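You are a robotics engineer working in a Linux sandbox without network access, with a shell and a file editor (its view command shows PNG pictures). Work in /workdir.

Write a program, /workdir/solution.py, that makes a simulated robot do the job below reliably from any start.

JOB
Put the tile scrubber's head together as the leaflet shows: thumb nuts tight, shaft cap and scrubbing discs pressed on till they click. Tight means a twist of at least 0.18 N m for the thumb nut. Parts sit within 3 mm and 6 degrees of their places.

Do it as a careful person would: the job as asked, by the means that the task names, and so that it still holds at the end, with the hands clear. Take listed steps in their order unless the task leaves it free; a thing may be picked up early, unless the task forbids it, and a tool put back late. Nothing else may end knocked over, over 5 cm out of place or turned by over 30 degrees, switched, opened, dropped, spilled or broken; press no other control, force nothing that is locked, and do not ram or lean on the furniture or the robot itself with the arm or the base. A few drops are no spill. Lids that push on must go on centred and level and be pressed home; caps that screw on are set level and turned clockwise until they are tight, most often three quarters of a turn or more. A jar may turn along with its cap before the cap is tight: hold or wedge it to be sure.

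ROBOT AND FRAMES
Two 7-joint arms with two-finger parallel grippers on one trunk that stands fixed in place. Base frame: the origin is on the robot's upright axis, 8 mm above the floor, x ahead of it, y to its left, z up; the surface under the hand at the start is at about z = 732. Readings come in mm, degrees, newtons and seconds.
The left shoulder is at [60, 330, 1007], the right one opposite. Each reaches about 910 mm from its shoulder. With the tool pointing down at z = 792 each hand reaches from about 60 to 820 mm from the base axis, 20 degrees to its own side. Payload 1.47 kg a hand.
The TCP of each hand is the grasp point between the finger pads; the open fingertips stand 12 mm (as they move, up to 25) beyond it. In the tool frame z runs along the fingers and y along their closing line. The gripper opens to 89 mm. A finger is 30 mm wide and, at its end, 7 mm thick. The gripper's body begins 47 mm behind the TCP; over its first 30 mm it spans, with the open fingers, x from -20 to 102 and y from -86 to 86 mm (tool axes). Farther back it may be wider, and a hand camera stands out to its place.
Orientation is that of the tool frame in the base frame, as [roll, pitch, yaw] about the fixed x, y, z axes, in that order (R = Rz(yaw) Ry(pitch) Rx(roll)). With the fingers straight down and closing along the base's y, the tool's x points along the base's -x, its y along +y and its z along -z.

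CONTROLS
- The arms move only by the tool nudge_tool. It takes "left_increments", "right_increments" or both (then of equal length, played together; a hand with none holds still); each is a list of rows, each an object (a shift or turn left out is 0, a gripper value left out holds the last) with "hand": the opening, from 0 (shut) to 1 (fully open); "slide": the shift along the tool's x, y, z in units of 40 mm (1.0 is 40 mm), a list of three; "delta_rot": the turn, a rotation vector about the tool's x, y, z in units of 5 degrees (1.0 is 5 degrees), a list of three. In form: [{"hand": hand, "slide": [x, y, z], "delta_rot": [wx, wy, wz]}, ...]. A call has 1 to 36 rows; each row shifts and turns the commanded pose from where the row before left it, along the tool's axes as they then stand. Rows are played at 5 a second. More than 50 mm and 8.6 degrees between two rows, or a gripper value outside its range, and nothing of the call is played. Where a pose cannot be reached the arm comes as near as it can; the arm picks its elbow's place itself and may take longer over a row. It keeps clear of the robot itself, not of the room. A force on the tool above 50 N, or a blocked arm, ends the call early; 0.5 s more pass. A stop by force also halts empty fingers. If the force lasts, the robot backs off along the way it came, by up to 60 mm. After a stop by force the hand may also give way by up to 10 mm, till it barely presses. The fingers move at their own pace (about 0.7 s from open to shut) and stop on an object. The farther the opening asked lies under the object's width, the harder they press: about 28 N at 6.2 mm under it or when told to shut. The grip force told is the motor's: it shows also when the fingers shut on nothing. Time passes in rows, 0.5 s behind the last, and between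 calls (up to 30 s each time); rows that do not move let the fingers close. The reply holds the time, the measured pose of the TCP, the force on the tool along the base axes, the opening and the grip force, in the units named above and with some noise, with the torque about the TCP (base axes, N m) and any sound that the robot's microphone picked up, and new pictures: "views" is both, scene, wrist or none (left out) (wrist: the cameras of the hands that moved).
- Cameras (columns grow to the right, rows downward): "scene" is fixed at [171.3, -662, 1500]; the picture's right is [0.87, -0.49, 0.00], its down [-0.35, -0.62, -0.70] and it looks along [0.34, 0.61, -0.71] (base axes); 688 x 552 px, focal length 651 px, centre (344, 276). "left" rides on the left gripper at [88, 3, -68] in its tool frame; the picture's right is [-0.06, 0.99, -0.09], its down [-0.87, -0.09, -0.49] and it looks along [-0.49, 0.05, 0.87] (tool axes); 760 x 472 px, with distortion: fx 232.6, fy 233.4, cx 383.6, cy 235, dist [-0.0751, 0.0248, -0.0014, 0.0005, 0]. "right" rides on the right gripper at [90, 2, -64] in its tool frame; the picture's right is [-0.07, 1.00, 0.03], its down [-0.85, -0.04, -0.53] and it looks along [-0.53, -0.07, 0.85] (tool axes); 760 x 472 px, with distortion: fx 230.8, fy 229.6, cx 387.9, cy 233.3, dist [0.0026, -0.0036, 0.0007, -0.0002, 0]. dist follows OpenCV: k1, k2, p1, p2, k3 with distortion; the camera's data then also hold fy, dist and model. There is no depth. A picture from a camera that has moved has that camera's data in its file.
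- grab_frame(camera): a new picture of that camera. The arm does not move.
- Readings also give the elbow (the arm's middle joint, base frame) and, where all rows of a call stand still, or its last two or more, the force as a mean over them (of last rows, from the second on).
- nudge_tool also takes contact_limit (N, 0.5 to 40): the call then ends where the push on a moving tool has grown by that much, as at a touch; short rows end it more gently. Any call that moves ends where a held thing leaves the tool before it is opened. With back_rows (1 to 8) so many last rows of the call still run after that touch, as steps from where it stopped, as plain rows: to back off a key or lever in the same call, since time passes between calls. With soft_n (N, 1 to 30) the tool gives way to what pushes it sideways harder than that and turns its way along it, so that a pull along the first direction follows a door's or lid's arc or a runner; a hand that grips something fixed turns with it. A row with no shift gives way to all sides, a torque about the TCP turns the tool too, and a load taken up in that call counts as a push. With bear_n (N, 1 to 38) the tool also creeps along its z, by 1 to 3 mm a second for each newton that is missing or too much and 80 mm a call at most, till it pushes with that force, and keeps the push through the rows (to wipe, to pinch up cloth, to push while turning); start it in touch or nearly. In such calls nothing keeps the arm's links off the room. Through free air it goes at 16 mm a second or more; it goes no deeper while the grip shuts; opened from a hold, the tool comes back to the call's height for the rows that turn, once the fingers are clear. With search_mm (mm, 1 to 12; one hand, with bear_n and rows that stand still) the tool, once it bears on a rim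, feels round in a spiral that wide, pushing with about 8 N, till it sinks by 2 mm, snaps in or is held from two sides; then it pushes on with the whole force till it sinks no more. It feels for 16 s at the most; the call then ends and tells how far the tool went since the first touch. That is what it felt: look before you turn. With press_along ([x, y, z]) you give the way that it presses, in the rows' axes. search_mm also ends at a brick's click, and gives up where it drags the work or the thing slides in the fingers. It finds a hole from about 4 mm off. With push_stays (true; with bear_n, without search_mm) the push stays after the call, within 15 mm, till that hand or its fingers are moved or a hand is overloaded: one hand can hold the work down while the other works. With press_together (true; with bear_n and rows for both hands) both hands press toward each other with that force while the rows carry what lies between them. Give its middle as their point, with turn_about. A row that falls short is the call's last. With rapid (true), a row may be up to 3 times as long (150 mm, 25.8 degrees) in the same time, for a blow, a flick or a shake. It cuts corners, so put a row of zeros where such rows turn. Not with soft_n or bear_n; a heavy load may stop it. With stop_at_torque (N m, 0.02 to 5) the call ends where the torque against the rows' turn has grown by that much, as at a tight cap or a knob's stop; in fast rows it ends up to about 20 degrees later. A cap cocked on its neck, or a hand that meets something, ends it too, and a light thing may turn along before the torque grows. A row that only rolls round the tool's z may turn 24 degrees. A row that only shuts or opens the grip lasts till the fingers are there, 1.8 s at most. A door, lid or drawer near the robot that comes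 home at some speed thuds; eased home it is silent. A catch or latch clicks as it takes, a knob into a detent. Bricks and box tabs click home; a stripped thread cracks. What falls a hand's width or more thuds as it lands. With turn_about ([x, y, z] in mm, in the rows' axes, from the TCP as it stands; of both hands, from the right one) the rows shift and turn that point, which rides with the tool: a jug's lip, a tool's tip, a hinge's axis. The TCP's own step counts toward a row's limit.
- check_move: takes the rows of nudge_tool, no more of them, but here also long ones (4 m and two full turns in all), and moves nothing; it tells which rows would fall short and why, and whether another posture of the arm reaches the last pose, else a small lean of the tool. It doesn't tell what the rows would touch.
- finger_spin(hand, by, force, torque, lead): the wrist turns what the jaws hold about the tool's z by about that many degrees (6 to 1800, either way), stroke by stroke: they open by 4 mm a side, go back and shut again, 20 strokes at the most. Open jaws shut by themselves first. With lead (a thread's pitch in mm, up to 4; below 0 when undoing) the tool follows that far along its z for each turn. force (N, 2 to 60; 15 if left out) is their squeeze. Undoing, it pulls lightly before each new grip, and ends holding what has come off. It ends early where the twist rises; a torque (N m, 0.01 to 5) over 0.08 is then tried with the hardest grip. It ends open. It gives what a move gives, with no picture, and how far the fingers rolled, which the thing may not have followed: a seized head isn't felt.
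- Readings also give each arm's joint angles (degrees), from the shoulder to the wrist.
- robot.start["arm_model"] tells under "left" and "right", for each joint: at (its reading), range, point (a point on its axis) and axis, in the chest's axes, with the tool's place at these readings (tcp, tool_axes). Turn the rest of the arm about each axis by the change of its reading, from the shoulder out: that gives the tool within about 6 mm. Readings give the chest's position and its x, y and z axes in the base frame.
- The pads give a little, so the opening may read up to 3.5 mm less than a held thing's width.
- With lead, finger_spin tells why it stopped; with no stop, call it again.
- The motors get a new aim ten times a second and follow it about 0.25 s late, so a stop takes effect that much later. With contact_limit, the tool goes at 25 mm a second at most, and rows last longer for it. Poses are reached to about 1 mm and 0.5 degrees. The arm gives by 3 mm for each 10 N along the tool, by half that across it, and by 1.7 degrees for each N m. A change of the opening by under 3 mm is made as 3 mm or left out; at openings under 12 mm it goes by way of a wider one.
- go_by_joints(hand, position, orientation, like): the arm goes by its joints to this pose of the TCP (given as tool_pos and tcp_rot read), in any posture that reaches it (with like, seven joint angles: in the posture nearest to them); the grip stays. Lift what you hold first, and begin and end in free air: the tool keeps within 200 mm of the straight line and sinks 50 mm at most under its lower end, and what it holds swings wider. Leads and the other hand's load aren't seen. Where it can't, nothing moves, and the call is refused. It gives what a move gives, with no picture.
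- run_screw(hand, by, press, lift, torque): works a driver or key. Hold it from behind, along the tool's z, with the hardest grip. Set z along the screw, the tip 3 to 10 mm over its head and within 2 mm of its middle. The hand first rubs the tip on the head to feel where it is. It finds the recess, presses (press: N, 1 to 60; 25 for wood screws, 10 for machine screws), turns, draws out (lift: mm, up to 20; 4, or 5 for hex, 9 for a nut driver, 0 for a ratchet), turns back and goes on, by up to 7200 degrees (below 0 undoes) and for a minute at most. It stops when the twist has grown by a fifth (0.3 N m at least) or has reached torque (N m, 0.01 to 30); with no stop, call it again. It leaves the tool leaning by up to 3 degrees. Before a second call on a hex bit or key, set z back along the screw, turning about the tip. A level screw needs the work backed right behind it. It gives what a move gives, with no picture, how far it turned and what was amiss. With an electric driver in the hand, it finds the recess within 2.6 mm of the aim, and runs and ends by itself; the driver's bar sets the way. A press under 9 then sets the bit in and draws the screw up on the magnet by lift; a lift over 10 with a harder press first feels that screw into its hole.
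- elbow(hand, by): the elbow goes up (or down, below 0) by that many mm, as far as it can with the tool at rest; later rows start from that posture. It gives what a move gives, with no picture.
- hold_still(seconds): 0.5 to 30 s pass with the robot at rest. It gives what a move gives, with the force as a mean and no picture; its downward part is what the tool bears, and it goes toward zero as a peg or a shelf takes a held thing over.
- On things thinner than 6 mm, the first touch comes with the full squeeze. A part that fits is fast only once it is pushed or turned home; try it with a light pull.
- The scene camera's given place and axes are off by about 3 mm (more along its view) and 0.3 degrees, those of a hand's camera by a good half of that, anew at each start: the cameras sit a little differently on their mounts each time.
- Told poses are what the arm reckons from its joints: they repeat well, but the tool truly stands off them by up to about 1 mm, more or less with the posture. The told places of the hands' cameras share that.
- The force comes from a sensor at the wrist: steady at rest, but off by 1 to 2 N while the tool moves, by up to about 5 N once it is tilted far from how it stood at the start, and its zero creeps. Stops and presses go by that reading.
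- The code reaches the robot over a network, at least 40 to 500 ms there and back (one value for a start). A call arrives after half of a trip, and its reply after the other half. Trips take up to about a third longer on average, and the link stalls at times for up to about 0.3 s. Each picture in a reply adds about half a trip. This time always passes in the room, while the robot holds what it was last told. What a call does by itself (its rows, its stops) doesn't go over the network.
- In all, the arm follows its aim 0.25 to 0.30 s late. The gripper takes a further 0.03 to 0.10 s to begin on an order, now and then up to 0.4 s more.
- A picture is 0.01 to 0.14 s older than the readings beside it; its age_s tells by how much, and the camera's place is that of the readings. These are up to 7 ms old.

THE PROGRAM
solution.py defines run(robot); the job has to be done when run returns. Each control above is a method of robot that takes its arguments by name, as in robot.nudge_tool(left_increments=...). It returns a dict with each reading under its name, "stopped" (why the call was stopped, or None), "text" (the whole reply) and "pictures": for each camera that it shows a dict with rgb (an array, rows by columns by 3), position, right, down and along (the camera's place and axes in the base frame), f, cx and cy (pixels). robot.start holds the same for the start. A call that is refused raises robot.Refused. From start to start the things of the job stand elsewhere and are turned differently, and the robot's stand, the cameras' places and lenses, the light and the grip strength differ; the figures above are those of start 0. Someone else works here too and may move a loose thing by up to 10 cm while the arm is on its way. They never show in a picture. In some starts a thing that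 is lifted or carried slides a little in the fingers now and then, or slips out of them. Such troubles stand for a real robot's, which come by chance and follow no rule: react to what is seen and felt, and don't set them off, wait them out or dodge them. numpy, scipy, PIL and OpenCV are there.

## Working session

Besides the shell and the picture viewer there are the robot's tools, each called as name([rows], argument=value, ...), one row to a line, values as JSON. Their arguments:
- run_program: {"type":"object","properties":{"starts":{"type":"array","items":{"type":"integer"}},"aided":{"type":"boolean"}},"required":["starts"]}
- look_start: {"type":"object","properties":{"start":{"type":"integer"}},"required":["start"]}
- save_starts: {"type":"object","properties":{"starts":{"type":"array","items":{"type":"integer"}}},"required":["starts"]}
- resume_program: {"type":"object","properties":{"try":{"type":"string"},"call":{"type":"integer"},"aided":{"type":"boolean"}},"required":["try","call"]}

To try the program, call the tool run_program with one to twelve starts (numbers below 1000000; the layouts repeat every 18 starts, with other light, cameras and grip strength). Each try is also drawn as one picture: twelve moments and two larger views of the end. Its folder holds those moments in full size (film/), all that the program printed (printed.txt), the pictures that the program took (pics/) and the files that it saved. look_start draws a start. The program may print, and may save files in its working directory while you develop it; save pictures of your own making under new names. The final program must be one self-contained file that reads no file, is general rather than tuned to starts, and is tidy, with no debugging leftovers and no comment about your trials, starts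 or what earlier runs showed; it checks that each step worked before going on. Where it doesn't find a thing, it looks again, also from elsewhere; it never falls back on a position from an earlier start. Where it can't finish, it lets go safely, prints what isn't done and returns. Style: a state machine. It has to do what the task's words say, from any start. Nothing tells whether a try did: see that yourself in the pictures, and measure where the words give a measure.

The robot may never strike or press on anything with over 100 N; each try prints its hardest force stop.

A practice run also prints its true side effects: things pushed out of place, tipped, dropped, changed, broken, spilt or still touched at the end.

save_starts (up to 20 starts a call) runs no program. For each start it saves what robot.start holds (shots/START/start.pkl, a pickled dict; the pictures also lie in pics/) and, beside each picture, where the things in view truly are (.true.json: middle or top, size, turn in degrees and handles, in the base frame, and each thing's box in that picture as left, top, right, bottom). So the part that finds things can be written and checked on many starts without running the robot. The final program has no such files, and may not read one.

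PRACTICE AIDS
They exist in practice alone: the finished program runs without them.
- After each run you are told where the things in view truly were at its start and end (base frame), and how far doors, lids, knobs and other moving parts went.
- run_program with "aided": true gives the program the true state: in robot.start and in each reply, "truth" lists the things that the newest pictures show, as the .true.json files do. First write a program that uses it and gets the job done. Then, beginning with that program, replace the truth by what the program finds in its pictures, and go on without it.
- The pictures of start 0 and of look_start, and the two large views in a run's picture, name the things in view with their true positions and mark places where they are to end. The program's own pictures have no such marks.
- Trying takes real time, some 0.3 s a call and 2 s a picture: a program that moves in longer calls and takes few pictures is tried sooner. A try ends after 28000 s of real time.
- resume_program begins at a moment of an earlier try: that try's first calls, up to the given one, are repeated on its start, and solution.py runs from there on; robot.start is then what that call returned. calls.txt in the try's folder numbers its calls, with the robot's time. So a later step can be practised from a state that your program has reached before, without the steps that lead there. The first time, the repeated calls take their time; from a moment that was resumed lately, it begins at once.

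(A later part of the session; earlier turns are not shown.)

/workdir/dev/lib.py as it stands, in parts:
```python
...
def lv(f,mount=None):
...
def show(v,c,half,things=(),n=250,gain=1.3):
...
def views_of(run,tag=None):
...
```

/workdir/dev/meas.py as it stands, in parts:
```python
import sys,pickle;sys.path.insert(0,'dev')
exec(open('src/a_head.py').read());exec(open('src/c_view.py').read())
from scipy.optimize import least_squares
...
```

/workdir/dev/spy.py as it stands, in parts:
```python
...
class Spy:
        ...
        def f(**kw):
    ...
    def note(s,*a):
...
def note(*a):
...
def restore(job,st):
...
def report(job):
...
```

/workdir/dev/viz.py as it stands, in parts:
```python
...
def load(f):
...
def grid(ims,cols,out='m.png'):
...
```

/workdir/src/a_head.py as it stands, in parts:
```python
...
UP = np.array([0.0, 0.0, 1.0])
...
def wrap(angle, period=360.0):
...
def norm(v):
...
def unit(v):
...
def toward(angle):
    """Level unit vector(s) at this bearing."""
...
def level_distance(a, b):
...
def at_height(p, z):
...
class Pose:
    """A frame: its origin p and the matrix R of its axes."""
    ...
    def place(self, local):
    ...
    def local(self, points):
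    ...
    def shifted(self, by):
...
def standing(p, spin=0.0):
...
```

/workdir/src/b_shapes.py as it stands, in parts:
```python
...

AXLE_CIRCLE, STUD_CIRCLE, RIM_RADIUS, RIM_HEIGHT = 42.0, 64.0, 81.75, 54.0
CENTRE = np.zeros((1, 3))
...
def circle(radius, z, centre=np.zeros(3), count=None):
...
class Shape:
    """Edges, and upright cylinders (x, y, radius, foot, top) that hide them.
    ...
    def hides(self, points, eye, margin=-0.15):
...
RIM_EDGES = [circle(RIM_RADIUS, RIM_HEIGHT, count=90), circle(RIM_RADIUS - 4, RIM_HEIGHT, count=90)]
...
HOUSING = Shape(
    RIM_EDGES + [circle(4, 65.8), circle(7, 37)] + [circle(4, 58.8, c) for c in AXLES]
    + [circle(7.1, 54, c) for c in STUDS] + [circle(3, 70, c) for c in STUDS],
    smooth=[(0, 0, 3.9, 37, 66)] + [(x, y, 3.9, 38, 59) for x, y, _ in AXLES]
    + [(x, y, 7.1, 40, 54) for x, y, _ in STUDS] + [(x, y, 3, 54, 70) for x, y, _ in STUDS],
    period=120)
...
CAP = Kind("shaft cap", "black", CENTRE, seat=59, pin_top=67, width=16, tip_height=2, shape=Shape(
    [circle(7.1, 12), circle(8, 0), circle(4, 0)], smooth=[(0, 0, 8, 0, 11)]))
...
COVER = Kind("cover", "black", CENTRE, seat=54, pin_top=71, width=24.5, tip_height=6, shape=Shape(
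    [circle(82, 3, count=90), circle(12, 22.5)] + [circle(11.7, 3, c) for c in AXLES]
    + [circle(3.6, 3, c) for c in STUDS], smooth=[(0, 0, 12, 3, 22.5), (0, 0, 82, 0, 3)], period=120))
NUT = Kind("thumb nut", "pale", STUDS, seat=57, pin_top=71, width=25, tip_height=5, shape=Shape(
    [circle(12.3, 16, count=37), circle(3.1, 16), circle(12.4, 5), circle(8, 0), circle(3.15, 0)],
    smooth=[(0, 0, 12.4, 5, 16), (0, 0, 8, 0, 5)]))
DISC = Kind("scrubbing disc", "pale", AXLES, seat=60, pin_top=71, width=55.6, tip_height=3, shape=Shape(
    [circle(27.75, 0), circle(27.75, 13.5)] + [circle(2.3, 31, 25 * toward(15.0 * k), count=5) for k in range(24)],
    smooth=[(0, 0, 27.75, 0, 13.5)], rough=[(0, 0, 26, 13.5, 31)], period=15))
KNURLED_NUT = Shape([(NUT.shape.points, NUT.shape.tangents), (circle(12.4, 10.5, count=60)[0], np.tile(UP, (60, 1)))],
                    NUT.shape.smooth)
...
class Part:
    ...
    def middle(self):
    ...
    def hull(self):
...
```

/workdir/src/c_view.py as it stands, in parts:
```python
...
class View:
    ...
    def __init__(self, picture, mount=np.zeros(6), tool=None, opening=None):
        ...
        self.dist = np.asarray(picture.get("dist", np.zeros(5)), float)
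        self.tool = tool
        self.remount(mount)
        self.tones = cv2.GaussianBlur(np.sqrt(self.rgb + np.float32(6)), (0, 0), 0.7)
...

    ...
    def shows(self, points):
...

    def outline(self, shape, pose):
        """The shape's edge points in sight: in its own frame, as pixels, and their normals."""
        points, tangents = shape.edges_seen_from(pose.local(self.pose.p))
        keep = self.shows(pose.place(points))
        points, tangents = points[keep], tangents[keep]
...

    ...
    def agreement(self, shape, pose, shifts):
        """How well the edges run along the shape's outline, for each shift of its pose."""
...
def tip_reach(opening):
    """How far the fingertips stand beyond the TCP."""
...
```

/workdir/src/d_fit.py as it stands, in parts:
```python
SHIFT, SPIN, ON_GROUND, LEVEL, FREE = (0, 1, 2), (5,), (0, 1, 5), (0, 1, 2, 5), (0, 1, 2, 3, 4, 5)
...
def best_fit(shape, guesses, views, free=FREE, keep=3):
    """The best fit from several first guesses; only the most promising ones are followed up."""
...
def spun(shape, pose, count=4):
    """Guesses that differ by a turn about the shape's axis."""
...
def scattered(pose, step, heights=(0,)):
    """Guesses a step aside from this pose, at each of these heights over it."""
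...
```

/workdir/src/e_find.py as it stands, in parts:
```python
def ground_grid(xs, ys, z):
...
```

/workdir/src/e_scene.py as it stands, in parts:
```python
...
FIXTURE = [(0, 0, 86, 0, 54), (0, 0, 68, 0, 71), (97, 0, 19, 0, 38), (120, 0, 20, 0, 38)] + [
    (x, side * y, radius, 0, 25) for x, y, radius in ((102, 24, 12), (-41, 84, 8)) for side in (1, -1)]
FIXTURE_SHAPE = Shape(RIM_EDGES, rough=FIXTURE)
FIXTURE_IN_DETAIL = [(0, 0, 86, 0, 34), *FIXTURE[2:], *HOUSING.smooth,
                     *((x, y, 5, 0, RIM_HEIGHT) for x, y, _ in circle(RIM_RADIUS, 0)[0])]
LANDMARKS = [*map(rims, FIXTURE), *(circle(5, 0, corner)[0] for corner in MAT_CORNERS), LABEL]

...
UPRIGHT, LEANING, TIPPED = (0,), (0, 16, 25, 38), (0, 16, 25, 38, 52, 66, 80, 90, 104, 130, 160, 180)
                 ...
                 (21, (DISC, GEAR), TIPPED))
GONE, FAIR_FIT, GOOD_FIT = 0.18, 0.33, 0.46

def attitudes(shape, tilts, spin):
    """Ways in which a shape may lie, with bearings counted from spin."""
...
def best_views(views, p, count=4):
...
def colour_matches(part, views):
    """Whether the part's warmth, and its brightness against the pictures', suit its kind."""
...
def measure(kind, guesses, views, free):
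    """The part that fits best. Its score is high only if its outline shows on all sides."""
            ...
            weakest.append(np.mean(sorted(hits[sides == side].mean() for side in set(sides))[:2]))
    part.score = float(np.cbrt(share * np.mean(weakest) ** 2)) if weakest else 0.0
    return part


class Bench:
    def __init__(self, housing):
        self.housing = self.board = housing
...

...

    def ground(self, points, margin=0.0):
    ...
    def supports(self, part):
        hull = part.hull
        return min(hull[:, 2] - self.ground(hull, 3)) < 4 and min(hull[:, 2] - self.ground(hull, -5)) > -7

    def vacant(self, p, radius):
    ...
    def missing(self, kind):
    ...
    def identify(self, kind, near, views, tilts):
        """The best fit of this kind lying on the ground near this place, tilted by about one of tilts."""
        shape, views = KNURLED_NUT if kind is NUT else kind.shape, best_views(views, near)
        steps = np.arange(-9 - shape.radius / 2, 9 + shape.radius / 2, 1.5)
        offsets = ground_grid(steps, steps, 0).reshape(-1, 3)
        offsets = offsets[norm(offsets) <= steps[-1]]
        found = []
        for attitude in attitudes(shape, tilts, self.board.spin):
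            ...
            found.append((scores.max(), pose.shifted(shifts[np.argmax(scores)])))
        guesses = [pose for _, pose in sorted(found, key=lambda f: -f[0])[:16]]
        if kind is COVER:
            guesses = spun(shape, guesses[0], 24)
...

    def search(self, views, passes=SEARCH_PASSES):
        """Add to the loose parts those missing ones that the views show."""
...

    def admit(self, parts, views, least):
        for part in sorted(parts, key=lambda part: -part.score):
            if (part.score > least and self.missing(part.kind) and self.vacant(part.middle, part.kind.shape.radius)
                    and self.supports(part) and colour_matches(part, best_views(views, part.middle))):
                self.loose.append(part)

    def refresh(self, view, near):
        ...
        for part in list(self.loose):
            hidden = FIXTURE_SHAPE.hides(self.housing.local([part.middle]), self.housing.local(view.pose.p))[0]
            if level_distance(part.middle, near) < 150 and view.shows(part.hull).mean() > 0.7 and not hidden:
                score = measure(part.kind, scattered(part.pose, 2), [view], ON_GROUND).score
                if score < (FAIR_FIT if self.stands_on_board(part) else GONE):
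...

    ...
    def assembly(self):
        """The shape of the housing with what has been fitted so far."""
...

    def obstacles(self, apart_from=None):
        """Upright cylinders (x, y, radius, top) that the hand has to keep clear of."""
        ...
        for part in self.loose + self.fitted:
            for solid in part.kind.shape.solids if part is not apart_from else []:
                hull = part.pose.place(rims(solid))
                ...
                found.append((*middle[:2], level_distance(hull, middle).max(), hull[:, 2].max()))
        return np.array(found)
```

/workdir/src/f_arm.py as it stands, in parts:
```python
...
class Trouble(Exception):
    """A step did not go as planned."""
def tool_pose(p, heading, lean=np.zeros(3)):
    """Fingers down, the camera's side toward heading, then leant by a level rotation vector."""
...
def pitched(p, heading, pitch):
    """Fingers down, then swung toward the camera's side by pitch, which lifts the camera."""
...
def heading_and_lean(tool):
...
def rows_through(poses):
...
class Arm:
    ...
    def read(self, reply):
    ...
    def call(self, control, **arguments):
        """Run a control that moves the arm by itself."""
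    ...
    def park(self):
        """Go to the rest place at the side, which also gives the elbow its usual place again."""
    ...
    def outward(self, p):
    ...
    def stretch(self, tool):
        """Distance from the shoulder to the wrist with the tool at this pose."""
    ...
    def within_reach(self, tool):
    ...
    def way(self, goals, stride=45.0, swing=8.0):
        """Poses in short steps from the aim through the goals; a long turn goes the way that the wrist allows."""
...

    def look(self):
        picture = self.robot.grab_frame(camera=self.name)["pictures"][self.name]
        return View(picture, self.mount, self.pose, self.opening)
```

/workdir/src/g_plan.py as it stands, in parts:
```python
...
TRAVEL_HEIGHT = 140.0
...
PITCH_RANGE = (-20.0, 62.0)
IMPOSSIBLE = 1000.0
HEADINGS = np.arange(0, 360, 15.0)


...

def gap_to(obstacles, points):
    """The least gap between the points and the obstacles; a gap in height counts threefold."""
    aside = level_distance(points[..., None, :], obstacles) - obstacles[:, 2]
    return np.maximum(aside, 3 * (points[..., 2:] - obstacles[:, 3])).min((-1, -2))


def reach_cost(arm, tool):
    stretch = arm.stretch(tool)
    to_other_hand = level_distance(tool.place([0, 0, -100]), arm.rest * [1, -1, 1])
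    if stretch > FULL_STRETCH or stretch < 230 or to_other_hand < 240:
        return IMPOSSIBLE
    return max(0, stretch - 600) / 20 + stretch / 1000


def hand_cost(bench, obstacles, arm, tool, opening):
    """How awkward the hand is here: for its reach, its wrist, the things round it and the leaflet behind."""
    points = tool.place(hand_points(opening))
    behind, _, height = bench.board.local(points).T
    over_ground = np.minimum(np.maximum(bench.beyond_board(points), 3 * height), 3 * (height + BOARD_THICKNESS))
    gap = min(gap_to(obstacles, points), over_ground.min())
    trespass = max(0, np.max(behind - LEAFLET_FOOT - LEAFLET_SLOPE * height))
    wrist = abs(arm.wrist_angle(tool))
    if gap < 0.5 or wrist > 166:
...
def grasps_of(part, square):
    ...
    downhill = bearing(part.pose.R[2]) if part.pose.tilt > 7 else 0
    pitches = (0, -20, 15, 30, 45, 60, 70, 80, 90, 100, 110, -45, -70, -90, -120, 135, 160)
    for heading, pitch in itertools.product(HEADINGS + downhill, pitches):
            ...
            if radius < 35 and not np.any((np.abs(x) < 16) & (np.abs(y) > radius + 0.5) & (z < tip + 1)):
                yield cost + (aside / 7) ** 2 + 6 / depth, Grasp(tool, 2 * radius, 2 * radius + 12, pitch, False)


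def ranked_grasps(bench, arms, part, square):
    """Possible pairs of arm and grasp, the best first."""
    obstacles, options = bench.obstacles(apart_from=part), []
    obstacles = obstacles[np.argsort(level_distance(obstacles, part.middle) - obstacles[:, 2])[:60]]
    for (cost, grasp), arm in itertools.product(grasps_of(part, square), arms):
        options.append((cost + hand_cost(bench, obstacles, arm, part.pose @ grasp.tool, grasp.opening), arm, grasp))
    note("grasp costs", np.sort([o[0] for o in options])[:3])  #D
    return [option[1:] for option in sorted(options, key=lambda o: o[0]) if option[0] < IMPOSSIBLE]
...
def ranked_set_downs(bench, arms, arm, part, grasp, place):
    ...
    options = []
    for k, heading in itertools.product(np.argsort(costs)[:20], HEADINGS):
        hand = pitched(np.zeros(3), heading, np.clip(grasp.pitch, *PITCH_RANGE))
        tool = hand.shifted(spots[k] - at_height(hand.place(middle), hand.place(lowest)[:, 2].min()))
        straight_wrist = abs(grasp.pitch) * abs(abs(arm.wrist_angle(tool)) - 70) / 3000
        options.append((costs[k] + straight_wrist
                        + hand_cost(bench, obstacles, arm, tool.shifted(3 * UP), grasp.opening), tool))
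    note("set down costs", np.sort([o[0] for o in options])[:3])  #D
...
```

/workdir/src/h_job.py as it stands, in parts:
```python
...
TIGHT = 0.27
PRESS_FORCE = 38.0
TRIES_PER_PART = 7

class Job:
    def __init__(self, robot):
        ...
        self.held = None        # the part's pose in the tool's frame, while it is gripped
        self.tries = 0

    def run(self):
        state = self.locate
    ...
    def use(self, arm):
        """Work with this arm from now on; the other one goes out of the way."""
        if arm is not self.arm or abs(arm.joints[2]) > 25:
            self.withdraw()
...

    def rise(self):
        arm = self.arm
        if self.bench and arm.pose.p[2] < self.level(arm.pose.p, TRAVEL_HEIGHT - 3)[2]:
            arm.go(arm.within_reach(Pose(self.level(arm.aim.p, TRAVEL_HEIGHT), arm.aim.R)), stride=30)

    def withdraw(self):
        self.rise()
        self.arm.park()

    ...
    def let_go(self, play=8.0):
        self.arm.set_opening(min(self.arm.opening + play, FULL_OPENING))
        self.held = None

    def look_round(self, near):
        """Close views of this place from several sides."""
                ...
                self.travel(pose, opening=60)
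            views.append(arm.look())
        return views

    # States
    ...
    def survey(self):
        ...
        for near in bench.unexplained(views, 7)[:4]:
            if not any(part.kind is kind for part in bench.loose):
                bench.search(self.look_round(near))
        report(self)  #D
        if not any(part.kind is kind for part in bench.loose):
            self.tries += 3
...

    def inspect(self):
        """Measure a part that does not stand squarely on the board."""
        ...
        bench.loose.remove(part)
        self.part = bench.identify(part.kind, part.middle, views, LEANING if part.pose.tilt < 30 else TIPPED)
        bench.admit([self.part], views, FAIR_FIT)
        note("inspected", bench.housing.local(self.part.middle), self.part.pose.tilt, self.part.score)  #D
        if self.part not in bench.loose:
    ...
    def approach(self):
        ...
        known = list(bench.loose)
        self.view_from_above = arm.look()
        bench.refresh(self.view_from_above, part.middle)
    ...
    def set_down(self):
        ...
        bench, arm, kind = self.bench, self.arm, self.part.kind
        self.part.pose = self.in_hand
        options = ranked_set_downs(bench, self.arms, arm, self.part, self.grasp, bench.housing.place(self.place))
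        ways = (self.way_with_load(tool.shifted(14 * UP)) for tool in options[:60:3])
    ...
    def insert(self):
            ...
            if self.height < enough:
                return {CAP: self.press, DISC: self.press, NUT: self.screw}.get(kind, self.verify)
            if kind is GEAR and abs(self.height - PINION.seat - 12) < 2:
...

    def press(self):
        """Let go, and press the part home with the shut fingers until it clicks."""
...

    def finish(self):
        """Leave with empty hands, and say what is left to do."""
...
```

View /workdir/m.png

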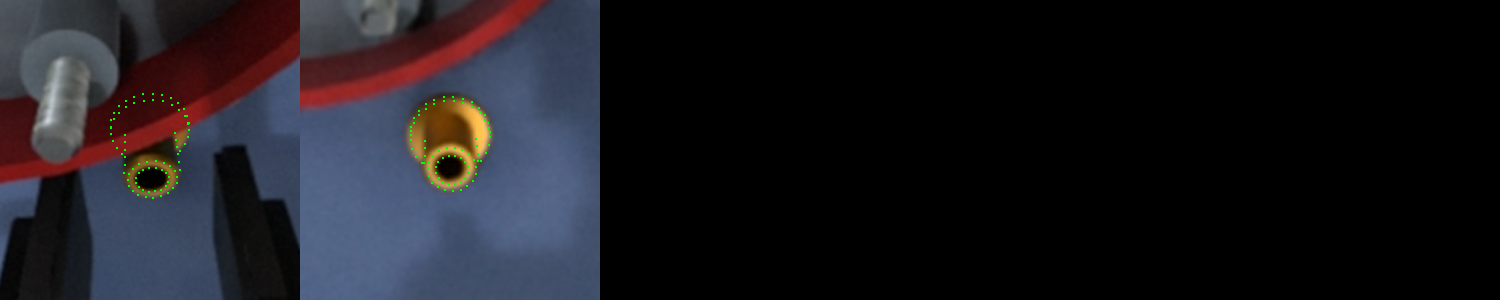

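```bash
cd /workdir && cat > dev/x1.py <<'E'
def _locate(self):
    for arm in self.arms[::-1]: arm.park()
    arm=self.arms[1];msgs={}
    for heading in (0,90,-90,150):
        print('heading',heading)
        for x in (200,230,260,290,320):
            row=''
            for y in (0,100,200,260,330,400,470):
                g=tool_pose([x,y,790],heading)
                poses=arm.way([tool_pose([x,y,900],heading),g])
                rows=rows_through([poses[int(k)] for k in np.linspace(0, len(poses) - 1, min(len(poses), 24))])
                t=self.robot.check_move(left_increments=rows)['text']
                ok='every row is in' in t
                row+=f" {arm.stretch(g):4.0f}{'+' if ok else '-'}"
                if not ok: msgs[x,y,heading]=t
            print(x,row)
    for k in list(msgs)[::max(1,len(msgs)//3)]: print(k,msgs[k][:260])
    return None
Job.locate=_locate
E
EXTRA=dev/x1.py dev/mk
```

```text
1473 solution.py
```

resume_program(try="013_start14", call=1)

```text
start 14: the program ran to its end; ended at 75 s after 142 calls; force stops 0; side effects: none; picture: runs/014_start14/film.png
truly, at the start (base frame, mm): brass pinion middle [303.0, 62.0, 771.0], turned -178.0 degrees; gear cover middle [450.0, -168.0, 772.0], turned 161.0 degrees; bronze bush middle [475.0, 287.0, 771.0], turned -73.0 degrees; nylon gear middle [265.0, -260.0, 777.0], turned -156.0 degrees; bronze bush middle [353.0, 475.0, 757.0], turned -26.0 degrees; nylon gear middle [473.0, 430.0, 777.0], turned -57.0 degrees; bronze bush middle [424.0, 184.0, 771.0], turned -95.0 degrees; nylon gear middle [601.0, 321.0, 773.0], turned 13.0 degrees; shaft cap middle [358.0, -108.0, 766.0], turned -18.0 degrees; thumb nut middle [278.0, 431.0, 768.0], turned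 157.0 degrees; scrubbing disc middle [290.0, -8.0, 776.0], turned -67.0 degrees; thumb nut middle [370.0, 242.0, 768.0], turned 114.0 degrees; scrubbing disc middle [265.0, -125.0, 776.0], turned 98.0 degrees; thumb nut middle [386.0, 437.0, 768.0], turned -27.0 degrees; scrubbing disc middle [301.0, 262.0, 776.0], turned -145.0 degrees; scrubber housing middle [460.0, 58.0, 796.0], turned -91.0 degrees
truly, at the end (base frame, mm): brass pinion middle [303.0, 62.0, 771.0], turned -178.0 degrees; gear cover middle [450.0, -168.0, 772.0], turned 161.0 degrees; bronze bush middle [475.0, 287.0, 771.0], turned -73.0 degrees; nylon gear middle [265.0, -260.0, 777.0], turned -156.0 degrees; bronze bush middle [353.0, 475.0, 757.0], turned -26.0 degrees; nylon gear middle [473.0, 430.0, 777.0], turned -57.0 degrees; bronze bush middle [424.0, 184.0, 771.0], turned -95.0 degrees; nylon gear middle [601.0, 321.0, 773.0], turned 13.0 degrees; shaft cap middle [358.0, -108.0, 766.0], turned -18.0 degrees; thumb nut middle [278.0, 431.0, 768.0], turned 157.0 degrees; scrubbing disc middle [290.0, -8.0, 776.0], turned -67.0 degrees; thumb nut middle [370.0, 242.0, 768.0], turned 114.0 degrees; scrubbing disc middle [265.0, -125.0, 776.0], turned 98.0 degrees; thumb nut middle [386.0, 437.0, 768.0], turned -27.0 degrees; scrubbing disc middle [301.0, 262.0, 776.0], turned -145.0 degrees; scrubber housing middle [460.0, 58.0, 796.0], turned -91.0 degrees
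heading 0
200   284+  196+  119+   86-   71-   86-  126+
230   297+  212+  141+  112+   99+  112+  147+
260   311+  231+  165+  139+  128+  139+  171+
290   328+  251+  191+  167+  157+  167+  196+
320   345+  273+  217+  196+  187+  196+  221+
heading 90
200   284+  196+  119+   86-   71-   86-  126+
230   297+  212+  141+  112+   99+  112+  147+
260   311+  231+  165+  139+  128+  139+  171+
290   328+  251+  191+  167+  157+  167+  196+
320   345+  273+  217+  196+  187+  196+  221+
heading -90
200   284+  196+  119+   86-   71-   86-  126+
230   297+  212+  141+  112+   99+  112+  147+
260   311+  231+  165+  139+  128+  139+  171+
290   328+  251+  191+  167+  157+  167+  196+
320   345+  273+  217+  196+  187+  196+  221+
heading 150
200   284+  196+  119+   86-   71-   86-  126+
230   297+  212+  141+  112-   99-  112+  147+
260   311+  231+  165+  139+  128+  139+  171+
290   328+  251+  191+  167+  157+  167+  196+
320   345+  273+  217+  196+  187+  196+  221+
(200, 260, 0) left hand would fall short: row 15 (row 15: joint 2, 4 at its end (1 is at the shoulder); short by 22.0 mm and 0.0 degrees; another posture of the arm reaches the last pose)
(200, 330, 90) left hand would fall short: row 5, 6, 7, 8 (row 5: the arm would meet the robot's body; short by 5.0 mm and 0.0 degrees; no clear posture reaches the last pose from here; it does with the tool turned by [0.0, 15.0, 0.0] degrees about the base axes)
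(200, 400, -90) left hand would fall short: row 23 (row 23: joint 2, 4 at its end (1 is at the shoulder); short by 24.0 mm and 0.0 degrees; another posture of the arm reaches the last pose)
(230, 260, 150) left hand would fall short: row 10, 11 (row 10: the arm would meet the robot's body; short by 12.0 mm and 0.0 degrees; another posture of the arm reaches the last pose)
```

```bash
cd /workdir && head -24 runs/014_start14/printed.txt
```

```text
heading 0
200   284+  196+  119+   86-   71-   86-  126+
230   297+  212+  141+  112+   99+  112+  147+
260   311+  231+  165+  139+  128+  139+  171+
290   328+  251+  191+  167+  157+  167+  196+
320   345+  273+  217+  196+  187+  196+  221+
heading 90
200   284+  196+  119+   86-   71-   86-  126+
230   297+  212+  141+  112+   99+  112+  147+
260   311+  231+  165+  139+  128+  139+  171+
290   328+  251+  191+  167+  157+  167+  196+
320   345+  273+  217+  196+  187+  196+  221+
heading -90
200   284+  196+  119+   86-   71-   86-  126+
230   297+  212+  141+  112+   99+  112+  147+
260   311+  231+  165+  139+  128+  139+  171+
290   328+  251+  191+  167+  157+  167+  196+
320   345+  273+  217+  196+  187+  196+  221+
heading 150
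200   284+  196+  119+   86-   71-   86-  126+
230   297+  212+  141+  112-   99-  112+  147+
260   311+  231+  165+  139+  128+  139+  171+
290   328+  251+  191+  167+  157+  167+  196+
320   345+  273+  217+  196+  187+  196+  221+
```

```bash
cd /workdir && python3 - <<'E'
def sub(path, pairs):
    s=open(path).read()
    for a,b in pairs:
        assert s.count(a)==1,(path,a,s.count(a))
        s=s.replace(a,b)
    open(path,'w').write(s)
def cut(path,a,b,new):
    s=open(path).read();i=s.index(a);j=s.index(b,i);open(path,'w').write(s[:i]+new+s[j:])
import inspect
open('dev/ed.py','w').write('''def sub(path, *pairs):
    path='/workdir/'+path;s=open(path).read()
    for a,b in zip(pairs[::2],pairs[1::2]):
        assert s.count(a)==1,(path,a,s.count(a))
        s=s.replace(a,b)
    open(path,'w').write(s)
def cut(path,a,b,new):
    path='/workdir/'+path;s=open(path).read();i=s.index(a);j=s.index(b,i) if b else len(s);open(path,'w').write(s[:i]+new+s[j:])
''')
exec(open('dev/ed.py').read())
sub('src/b_shapes.py','seat=57, pin_top=71, width=25','seat=58, pin_top=71, width=25')
sub('src/c_view.py','''        self.tool = tool
''','''        self.tool, self.blockers = tool, None
''','''    def outline(self''','''    def sees(self, points):
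        """As shows, but not behind the blockers, a shape in the base frame."""
        return self.shows(points) & (~self.blockers.hides(points, self.pose.p, -1.0) if self.blockers else True)

    def outline(self''','keep = self.shows(pose.place(points))','keep = self.sees(pose.place(points))')
sub('src/e_scene.py','''FIXTURE_SHAPE = Shape(RIM_EDGES, rough=FIXTURE)
FIXTURE_IN_DETAIL = [(0, 0, 86, 0, 34), *FIXTURE[2:], *HOUSING.smooth,
                     *((x, y, 5, 0, RIM_HEIGHT) for x, y, _ in circle(RIM_RADIUS, 0)[0])]
''','''FIXTURE_IN_DETAIL = [(0, 0, 83, 0, FLOOR_HEIGHT), *FIXTURE[2:], *HOUSING.smooth,
                     *((x, y, 3.3, 0, RIM_HEIGHT) for x, y, _ in circle(RIM_RADIUS - 1.5, 0, count=90)[0])]
''','''    part.score = float(np.cbrt(share * np.mean(weakest) ** 2)) if weakest else 0.0
''','''    in_sight = min(1, 2 * np.mean([view.sees(part.hull) for view in views] or 0))
    part.score = float(in_sight * np.cbrt(share * np.mean(weakest) ** 2)) if weakest else 0.0
''','''        return min(hull[:, 2] - self.ground(hull, 3)) < 4 and min(hull[:, 2] - self.ground(hull, -5)) > -7
''','''        obstacles = self.obstacles()
        rests = min(hull[:, 2] - self.ground(hull, 3)) < 4 or gap_to(obstacles, hull) < 12
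        return rests and min(hull[:, 2] - self.ground(hull, -5)) > -7 and gap_to(obstacles, part.middle[None]) > 0
''','''            hidden = FIXTURE_SHAPE.hides(self.housing.local([part.middle]), self.housing.local(view.pose.p))[0]
            if level_distance(part.middle, near) < 150 and view.shows(part.hull).mean() > 0.7 and not hidden:
''','''            if level_distance(part.middle, near) < 150 and view.sees(part.hull).mean() > 0.7:
''','''            if (part.score > least and self.missing(part.kind) and self.vacant(part.middle, part.kind.shape.radius)
                    and self.supports(part) and colour_matches(part, best_views(views, part.middle))):
''','''            apart = aloft or self.vacant(part.middle, part.kind.shape.radius)
            if (part.score > least and self.missing(part.kind) and apart and self.supports(part)
                    and colour_matches(part, best_views(views, part.middle))):
''','def admit(self, parts, views, least):','def admit(self, parts, views, least, aloft=False):',
'''class Bench:
''','''def gap_to(obstacles, points):
    """The least gap between the points and the obstacles; a gap in height counts threefold."""
    aside = level_distance(points[..., None, :], obstacles) - obstacles[:, 2]
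    return np.maximum(aside, 3 * (points[..., 2:] - obstacles[:, 3])).min((-1, -2))


def disc_of_offsets(radius, step):
    steps = np.arange(-(radius // step), radius // step + 1) * step
    offsets = ground_grid(steps, steps, 0).reshape(-1, 3)
    return offsets[norm(offsets) <= radius]


def best_of(kind, found, views, free):
    """The part that fits best, from pairs of a rough score and a pose."""
    guesses = [pose for _, pose in sorted(found, key=lambda f: -f[0])[:16]]
    if kind is COVER:
        guesses = spun(kind.shape, best_fit(kind.shape, guesses, views, free)[0], 24)
    return measure(kind, guesses, views, free)


class Bench:
''')
cut('src/e_scene.py','        steps = np.arange(-9 - shape.radius','        found = []','        offsets = disc_of_offsets(9 + shape.radius / 2, 1.5)\n')
cut('src/e_scene.py','        guesses = [pose for _, pose in sorted(found, key=lambda f: -f[0])[:16]]\n        if','    def search(','''        return best_of(kind, found, views, ON_GROUND if tilts == UPRIGHT else FREE)

    def identify_aloft(self, kind, near, views, tilts):
        """As identify, for a part up to 30 mm over this place: one view gives its bearing, the others its range."""
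        shape, views = KNURLED_NUT if kind is NUT else kind.shape, best_views(views, near + 20 * UP)
        offsets, rough, found = disc_of_offsets(26, 1.5), [], []
        if not views:
            return Part(kind, Pose(near), 0.0)
        first = max(views, key=lambda view: view.sees(near + offsets[::7] + 8 * UP).mean() + unit(view.pose.p - near)[2])
        for attitude, rise in itertools.product(attitudes(shape, tilts, self.board.spin), (0, 12, 24)):
            pose = attitude.shifted(near + rise * UP - at_height(attitude.place(shape.middle),
                                                                 attitude.place(shape.hull)[:, 2].min()))
            scores = first.agreement(shape, pose, offsets)
            rough.append((scores.max(), pose.shifted(offsets[np.argmax(scores)])))
        for _, pose in sorted(rough, key=lambda f: -f[0])[:60]:
            shifts = np.arange(-9, 10)[:, None] * unit(pose.place(shape.middle) - first.pose.p)
            scores = sum(view.agreement(shape, pose, shifts) for view in views)
            found.append((scores.max(), pose.shifted(shifts[np.argmax(scores)])))
        return best_of(kind, found, views, FREE)

    def hunt(self, kind, near, views):
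        """Look for a missing part on top of the housing and of other things, from this place outward."""
        obstacles, tiles, fits = self.obstacles(), [], []
        deck = NUT.seat if any(part.kind is COVER for part in self.fitted) else FLOOR_HEIGHT
        for offset in sorted(disc_of_offsets(175, 35), key=norm):
            tile = at_height(near + offset, self.housing.p[2] + 2)
            if level_distance(tile, self.housing.p) < RIM_RADIUS + 18:
                tiles.append(tile + deck * UP)
            elif norm(offset) < 110 and np.min(level_distance(tile, obstacles) - obstacles[:, 2]) < 20:
                tiles.append(tile)
        for tilts, tile in itertools.product(((0, 7, 12), LEANING[1:], TIPPED[len(LEANING):]), tiles):
            if self.missing(kind) and (kind is not COVER or tilts[0] < 30):
                fits.append(self.identify_aloft(kind, tile, views, tilts))
                self.admit(fits[-1:], views, SURE_FIT, aloft=True)
        note("hunted", len(fits), *[(round(f.score, 2), round(f.pose.tilt), self.housing.local(f.middle).round()) for f in sorted(fits, key=lambda f: -f.score)[:4]])  #D
        self.admit(fits, views, FAIR_FIT, aloft=True)

''')
sub('src/e_scene.py','GONE, FAIR_FIT, GOOD_FIT = 0.18, 0.33, 0.46','GONE, FAIR_FIT, GOOD_FIT, SURE_FIT = 0.18, 0.33, 0.46, 0.52',
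'''        return np.array(found)
''','''        return np.array(found)

    def blockers(self):
        """The housing and what is fitted to it, as a shape in the base frame."""
        fixed = self.obstacles(apart_from=self.loose)
        return Shape(RIM_EDGES, rough=np.insert(fixed, 3, self.housing.p[2], axis=1))
''','def obstacles(self, apart_from=None)','def obstacles(self, apart_from=())','if part is not apart_from else','if part not in apart_from else')
sub('src/b_shapes.py','AXLE_CIRCLE, STUD_CIRCLE, RIM_RADIUS, RIM_HEIGHT = 42.0, 64.0, 81.75, 54.0','AXLE_CIRCLE, STUD_CIRCLE, RIM_RADIUS, RIM_HEIGHT, FLOOR_HEIGHT = 42.0, 64.0, 81.75, 54.0, 34.0')
cut('src/g_plan.py','def gap_to','def reach_cost','')
sub('src/g_plan.py','stretch < 230 or','stretch < 115 or','return max(0, stretch - 600) / 20 + stretch / 1000','return max(0, stretch - 600, (230 - stretch) / 3) / 20 + stretch / 1000',
'-120, 135, 160)','-120, 135, 148, 160)',
'''                yield cost + (aside / 7) ** 2 + 6 / depth, Grasp(tool, 2 * radius, 2 * radius + 12, pitch, False)
''','''                for play in (12, 6):
                    yield (cost + (aside / 7) ** 2 + 6 / depth + 12 / play,
                           Grasp(tool, 2 * radius, 2 * radius + play, pitch, False))
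    if abs(part.pose.tilt - 90) < 25 and kind.shape.radius < 20:
        length = kind.shape.height
        for swing, side, aside, past in itertools.product((0, 20, -20), (1, -1), (0, 6, -6, 11, -11), (3, -2)):
            along = -toward(downhill + swing)
            hand = Pose(kind.shape.middle, np.array([np.cross(side * UP, along), side * UP, along]).T)
            tool = Pose(hand.place([aside, 0, past - tip_reach(length)]), hand.R)
            yield 22 + (aside / 7) ** 2 - past / 3, Grasp(tool, length, length + 8, 0.0, False)
''','''bench.obstacles(apart_from=part), []
    obstacles = obstacles[np.argsort(level_distance(obstacles, part.middle) - obstacles[:, 2])[:60]]
    for (cost, grasp), arm in itertools.product(grasps_of(part, square), arms):
        options.append((cost + hand_cost(bench, obstacles, arm, part.pose @ grasp.tool, grasp.opening), arm, grasp))
''','''bench.obstacles(apart_from=[part]), []
    obstacles = obstacles[level_distance(obstacles, part.middle) - obstacles[:, 2] < 130]
    for (cost, grasp), arm in itertools.product(grasps_of(part, square), arms):
        tool = part.pose @ grasp.tool
        hidden = gap_to(obstacles, np.linspace(part.middle, tool.place(CAMERA), 40)[:20]) < 0
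        options.append((cost + 2 * hidden + hand_cost(bench, obstacles, arm, tool, grasp.opening), arm, grasp))
''','IMPOSSIBLE = 1000.0\n','IMPOSSIBLE = 1000.0\nCAMERA = np.array([90.0, 0.0, -70.0])\n',
'''    for k, heading in itertools.product(np.argsort(costs)[:20], HEADINGS):
        hand = pitched(np.zeros(3), heading, np.clip(grasp.pitch, *PITCH_RANGE))
''','''    pitches = {np.clip(grasp.pitch, PITCH_RANGE[0] - more, PITCH_RANGE[1] + more) for more in (0, 13)}
    for k, heading, pitch in itertools.product(np.argsort(costs)[:20], HEADINGS, pitches):
        hand = pitched(np.zeros(3), heading, pitch)
''','''        options.append((costs[k] + straight_wrist
''','''        options.append((costs[k] + straight_wrist + max(abs(grasp.pitch - pitch), 15) / 4 + abs(pitch) / 20
''')
sub('src/h_job.py','if arm is not self.arm or abs(arm.joints[2]) > 25:','if arm is not self.arm or arm.contorted:',
'''    def rise(self):
        arm = self.arm
        if self.bench and arm.pose.p[2] < self.level(arm.pose.p, TRAVEL_HEIGHT - 3)[2]:
            arm.go(arm.within_reach(Pose(self.level(arm.aim.p, TRAVEL_HEIGHT), arm.aim.R)), stride=30)

    def withdraw(self):
        self.rise()
''','''    def rise(self, height=TRAVEL_HEIGHT):
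        arm = self.arm
        stages = [arm.within_reach(Pose(self.level(arm.aim.p, h), arm.aim.R)) for h in np.arange(height, 0, -40)[::-1]]
        stages = [pose for pose in stages if pose.p[2] > arm.aim.p[2] + 3]
        if stages:
            arm.move(*stages)

    def withdraw(self):
        if self.bench:
            self.rise(TRAVEL_HEIGHT + 40)
''','''            views.append(arm.look())
        return views
''','''            views.append(self.look())
        return views
''','''    def look_round(self''','''    def look(self):
        view = self.arm.look()
        view.blockers = self.bench.blockers()
        return view

    def look_round(self''','''FULL_OPENING)
                views.append(arm.look())''','''FULL_OPENING)
                views.append(self.look())''','self.view_from_above = arm.look()','self.view_from_above = self.look()','''stride=30)
        view = arm.look()''','''stride=30)
        view = self.look()''',
'''        report(self)  #D
        if not''','''        if not any(part.kind is kind for part in bench.loose):
            bench.hunt(kind, bench.housing.p, self.look_round(bench.housing.p))
        report(self)  #D
        if not''',
'''        self.part = bench.identify(part.kind, part.middle, views, LEANING if part.pose.tilt < 30 else TIPPED)
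        bench.admit([self.part], views, FAIR_FIT)
''','''        self.part = max(bench.identify(part.kind, part.middle, views, LEANING if part.pose.tilt < 30 else TIPPED),
                        measure(part.kind, scattered(part.pose, 1.5), views, FREE), key=lambda seen: seen.score)
        bench.admit([self.part], views, FAIR_FIT, aloft=True)
''','''    def inspect(self):''','''    def retrieve(self):
        """Find the part that was last in the hand; one that is on its place is finished there."""
        bench, kind, near = self.bench, self.part.kind, self.arm.pose.p
        self.part = None
        views = self.look_round(near)
        bench.search(views)
        bench.hunt(kind, near, views)
        report(self)  #D
        for part in bench.loose:
            off = bench.housing.local(part.pose.p) - self.place - kind.seat * UP
            if part.kind is kind and part.pose.tilt < 6 and norm(off[:2]) < 3 and off[2] < (8 if kind in FASTENED else 2.5):
                bench.loose.remove(part)
                self.part = part
                return self.fasten
        return self.survey if bench.missing(kind) else self.choose

    def inspect(self):''',
'return {CAP: self.press, DISC: self.press, NUT: self.screw}.get(kind, self.verify)','''self.part.pose = self.in_hand
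                return self.fasten''','TRIES_PER_PART = 7','TRIES_PER_PART = 10\nFASTENED = (CAP, NUT, DISC)')
cut('src/h_job.py','    def press(self)','    def finish(self','''    def fasten(self):
        kind = self.part.kind
        return self.screw if kind is NUT else self.press if kind in FASTENED else self.verify

    def over_part(self, rise):
        """The hand's pose with the fingertips this far over the underside of the part on its place."""
        p = at_height(self.bench.housing.place(self.place), self.part.pose.p[2] + rise + tip_reach(0))
        return tool_pose(p, heading_and_lean(self.arm.aim)[0])

    def press(self):
        """Let go, and press the part home with the shut fingers until it clicks."""
        arm, kind = self.arm, self.part.kind
        above = self.over_part(kind.shape.height + 6)
        if self.held:
            self.let_go()
            arm.go(above, stride=10)
        else:
            self.travel(above)
        arm.set_opening(0)
        arm.settle(above, tolerance=0.6)
        self.lower(20, force=3, stride=2)
        note("touch", arm.pose.p[2] - tip_reach(0) - self.bench.housing.p[2])  #D
        for force in (12, 20, 26, 32, PRESS_FORCE, PRESS_FORCE):
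            arm.bear(force, soft_n=4)
            if "snap" in arm.heard:
                break
        note("pressed", arm.heard, force, arm.pose.p[2] - tip_reach(0) - self.bench.housing.p[2])  #D
        arm.shift(36 * UP, stride=6)
        self.silent_presses = 0 if "snap" in arm.heard else self.silent_presses + 1
        if self.silent_presses % 3:
            raise Trouble(f"the {kind.name} did not click")
        return self.verify

    def screw(self):
        """Start the nut under a light push, run it down and tighten it."""
        arm = self.arm
        if not self.held:
            self.travel(self.over_part(NUT.shape.height + 4), opening=NUT.width + 12)
            arm.move(self.over_part(NUT.tip_height), contact_limit=4, stride=4)
            arm.set_opening(0)
        self.held = None
        arm.roll(arm.side * arm.joints[6] + 140, rows=14, bear_n=3, stop_at_torque=0.1)
        for _ in range(4):
            arm.call("finger_spin", by=720, lead=THREAD_PITCH, torque=TIGHT)
            if arm.stopped:
                break
        arm.set_opening(0)
        arm.roll(10, rows=10, stop_at_torque=TIGHT - 0.03)
        holds = "torque" in str(arm.stopped)
        self.let_go()
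        if not holds:
            raise Trouble("the thumb nut is not tight")
        return self.verify

    def verify(self):
        """Let go, and see that the part sits at its place."""
        bench, arm, kind = self.bench, self.arm, self.part.kind
        seat = standing(bench.housing.place(self.place + kind.seat * UP), self.part.pose.spin)
        above = Pose(self.level(seat.p, max(kind.seat + kind.shape.height, 71) + 34), arm.aim.R)
        if self.held:
            self.let_go()
        arm.go(above, stride=15)
        arm.set_opening(70)
        view = self.look()
        guesses = [guess for up in range(0, 13, 2) for guess in spun(kind.shape, seat.shifted(up * UP), 1 if kind is COVER else 3)]
        seen = Part(kind, *best_fit(kind.shape, guesses, [view], (2, 5)))
        note("SEATED", kind.name, seen.score, seen.pose.p[2] - seat.p[2], wrap(seen.pose.spin, kind.shape.period or 1))  #D
        if seen.score < FAIR_FIT or abs(seen.pose.p[2] - seat.p[2]) > 2.5:
            raise Trouble(f"the {kind.name} is not seen at its place")
        bench.fitted.append(Part(kind, Pose(seat.p, seen.pose.R)))
        self.part, self.tries = None, 0
        return self.choose

    def recover(self):
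        """Put down what is still in the hand, or look for what has left it."""
        arm = self.arm
        if not self.bench or not all(arm.housing for arm in self.arms):
            return self.locate
        if self.held and arm.opening > 5 and self.height > 12:
            return self.set_down
        if self.held:
            self.let_go(12)
        self.rise()
        return self.retrieve if self.part and self.part not in self.bench.loose else self.choose

''')
sub('src/h_job.py','        self.tries = 0\n\n    def run','        self.tries = self.silent_presses = 0\n\n    def run','PRESS_FORCE = 38.0','THREAD_PITCH = 1.0\nPRESS_FORCE = 38.0')
E
dev/mk; for k in pinion cap bush gear cover nut disc; do echo "$k: $(cat runs/013_start*/log.txt | grep "^# SEATED.* $k " | awk '{print $(NF-2)"/"$(NF-1)}' | sort | head -7 | tr '\n' ' ') | dz: $(cat runs/013_start*/log.txt | grep "^# SEATED.* $k " | awk '{print $(NF-1)}' | sort -n | sed -n '1p;$p' | tr '\n' ' ')"; done; for k in pinion cap bush gear cover nut disc; do echo "inhand $k: $(cat runs/013_start*/log.txt | grep "^# inhand.* $k " | sed -e "s/.* $k //" -e 's/\].*/]/' | sort | head -4 | tr -s ' ' | tr '\n' ' ')"; done; grep -c "^# searched" runs/013_start*/log.txt | tr '\n' ' '
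```

```text
1570 solution.py
pinion: 0.51/-0.24 0.52/0.19 0.57/-0.82 0.59/-0.3 0.63/1.94 0.64/-0.23 0.68/-0.38  | dz: -0.82 1.94 
cap: 0.46/0.21 0.53/0.47 0.54/0.39 0.64/0.12 0.65/0.38 0.66/0.79 0.7/-0.55  | dz: -0.55 0.85 
bush: 0.39/2.82 0.45/-0.06 0.46/-0.33 0.47/-0.28 0.47/0.98 0.48/-0.29 0.51/-0.48  | dz: -1.56 2.82 
gear: 0.45/-0.2 0.5/0.5 0.51/-0.62 0.56/-0.53 0.57/-0.11 0.58/-0.31 0.59/-0.76  | dz: -0.78 0.86 
cover: 0.37/1.21 0.39/0.03 0.42/0.34 0.43/0.28 0.44/0.28 0.45/-0.04 0.45/0.06  | dz: -0.04 1.21 
nut: 0.18/-2.51 0.39/0.71 0.41/0.53 0.44/0.39 0.46/0.9 0.48/-0.17 0.48/0.64  | dz: -2.51 1.68 
disc: 0.22/0.79 0.26/-1.15 0.26/0.16 0.28/-0.46 0.3/-2.43 0.31/1.64 0.31/2.81  | dz: -2.43 2.81 
inhand pinion: 0.52 [-0.7 -0.2 -0.01] 0.65 [-1.28 -0.03 0. ] 0.68 [-0.16 -0.32 -0. ] 0.72 [-0. -0.19 0. ] 
inhand cap: 0.59 [0.21 0.29 0. ] 0.61 [ 0.06 0.52 -0. ] 0.61 [-0.7 -0. -0. ] 0.69 [ 0.12 -0.19 0. ] 
inhand bush: 0.53 [-0.64 0.27 0. ] 0.55 [ 0.09 -0.03 0. ] 0.59 [-0.37 -0.09 -0. ] 0.68 [-0.23 -0.01 0. ] 
inhand gear: 0.6 [-0.13 0.22 -0. ] 0.62 [-0.56 -0.11 -0. ] 0.63 [ 0.23 -0.1 -0. ] 0.66 [ 0.1 0.27 -0. ] 
inhand cover: 0.54 [ 0.06 0.06 -0. ] 0.57 [-0.45 0.3 -0. ] 0.59 [0.34 0.2 0. ] 0.61 [ 0.1 -0.06 0. ] 
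inhand nut: 0.43 [ 3.7 0.65 -0.02] 0.52 [-0.36 -0.24 -0. ] 0.53 [0.42 0.16 0. ] 0.55 [ 0.47 0.21 -0. ] 
inhand disc: 0.45 [-0.71 0.22 0. ] 0.48 [-0.57 0.1 0. ] 0.51 [-0.78 0.26 -0. ] 0.53 [-0.71 0. 0. ] 
runs/013_start0/log.txt:7 runs/013_start1/log.txt:0 runs/013_start10/log.txt:2 runs/013_start11/log.txt:2 runs/013_start12/log.txt:0 runs/013_start14/log.txt:3 runs/013_start15/log.txt:1 runs/013_start16/log.txt:1 runs/013_start2/log.txt:1 runs/013_start3/log.txt:2 runs/013_start6/log.txt:5 runs/013_start7/log.txt:1 
```

```bash
cd /workdir && cat >> dev/lib.py <<'E'
def job_of(v):
    class R: start=START0;Refused=KeyError
    j=Job(R);restore(j,v.meta['st']);j.arm.pose=v.tool;return j
START0=pickle.load(open('/workdir/shots/0/start.pkl','rb'))
E
cat > dev/t3.py <<'E'
exec(open('dev/lib.py').read())
import collections
R=collections.defaultdict(list)
for s in (0,2,3,6,7,10,11,16,14,12,15,1):
    for f in views_of(f'013_start{s}','verify'):
        v=lv(f);j=job_of(v);b=j.bench;k=j.part.kind
        spin=(Pose(*v.meta['st']['arms'][v.meta['st']['arm']][3])@j.held).spin if j.held else 0
        b.fitted.append(Part(k,standing(b.housing.place(j.place+k.seat*UP),spin)))
        H,hs=best_fit(b.assembly(),scattered(b.housing,1.5),[v],ON_GROUND)
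        b.fitted.pop();d=norm(H.p-b.housing.p);b.housing=H;v.blockers=b.blockers()
        seat=standing(H.place(j.place+k.seat*UP),spin)
        g=[q for up in range(0,13,2) for q in spun(k.shape,seat.shifted(up*UP),1 if k is COVER else 3)]
        P,sh=best_fit(k.shape,g,[v],(2,5))
        v.blockers=None
        R[k.name].append((round(sh,2),round(P.p[2]-seat.p[2],1),round(hs,2),round(d,1),s,show(v,seat.p+10*UP,60,[(k.shape,P),(b.assembly(),H)],n=300)))
ims=[]
for k in R:
    L=sorted(R[k],key=lambda r:r[0]);print(k,*[tuple(map(float,r[:5])) for r in L[:4]],'dz',min(r[1] for r in L),max(r[1] for r in L),'hs',min(r[2] for r in L),'d',max(r[3] for r in L))
    if k in('bush','thumb nut','scrubbing disc','cover'): ims+=[r[5] for r in L[:2]]
viz.grid(ims,4)
E
python3 dev/t3.py
```

```text
pinion (0.57, 0.0, 0.57, 0.1, 3.0) (0.57, -0.3, 0.71, 0.1, 10.0) (0.61, -0.7, 0.71, 0.1, 2.0) (0.63, -0.3, 0.72, 0.1, 16.0) dz -0.7 0.5 hs 0.52 d 1.6
shaft cap (0.56, 0.1, 0.58, 0.3, 1.0) (0.63, 0.4, 0.68, 0.1, 2.0) (0.64, 0.3, 0.62, 0.4, 0.0) (0.67, 0.5, 0.69, 0.2, 3.0) dz -0.1 0.9 hs 0.58 d 1.0
bush (0.47, -0.2, 0.58, 0.1, 3.0) (0.47, 0.5, 0.59, 0.3, 3.0) (0.47, 0.7, 0.51, 0.3, 14.0) (0.5, -0.1, 0.68, 0.1, 11.0) dz -0.9 1.0 hs 0.45 d 1.8
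gear (0.53, -0.5, 0.67, 0.1, 11.0) (0.55, -0.1, 0.64, 0.1, 10.0) (0.56, -1.0, 0.72, 0.2, 16.0) (0.57, 0.2, 0.64, 0.4, 6.0) dz -1.0 1.0 hs 0.45 d 0.5
cover (0.46, 1.0, 0.49, 0.3, 11.0) (0.47, 0.3, 0.52, 0.6, 3.0) (0.51, 0.3, 0.54, 0.5, 2.0) (0.52, 0.5, 0.51, 0.7, 0.0) dz 0.2 1.0 hs 0.49 d 0.7
thumb nut (0.16, 2.5, 0.46, 1.3, 0.0) (0.2, 1.1, 0.4, 1.6, 11.0) (0.22, -1.4, 0.53, 1.3, 10.0) (0.24, 0.1, 0.48, 2.7, 0.0) dz -4.0 2.5 hs 0.36 d 2.7
scrubbing disc (0.24, 0.3, 0.36, 1.0, 6.0) (0.24, -0.1, 0.39, 0.3, 10.0) (0.24, 2.0, 0.45, 1.3, 10.0) (0.28, -0.3, 0.4, 1.9, 6.0) dz -2.7 2.3 hs 0.36 d 1.9
```

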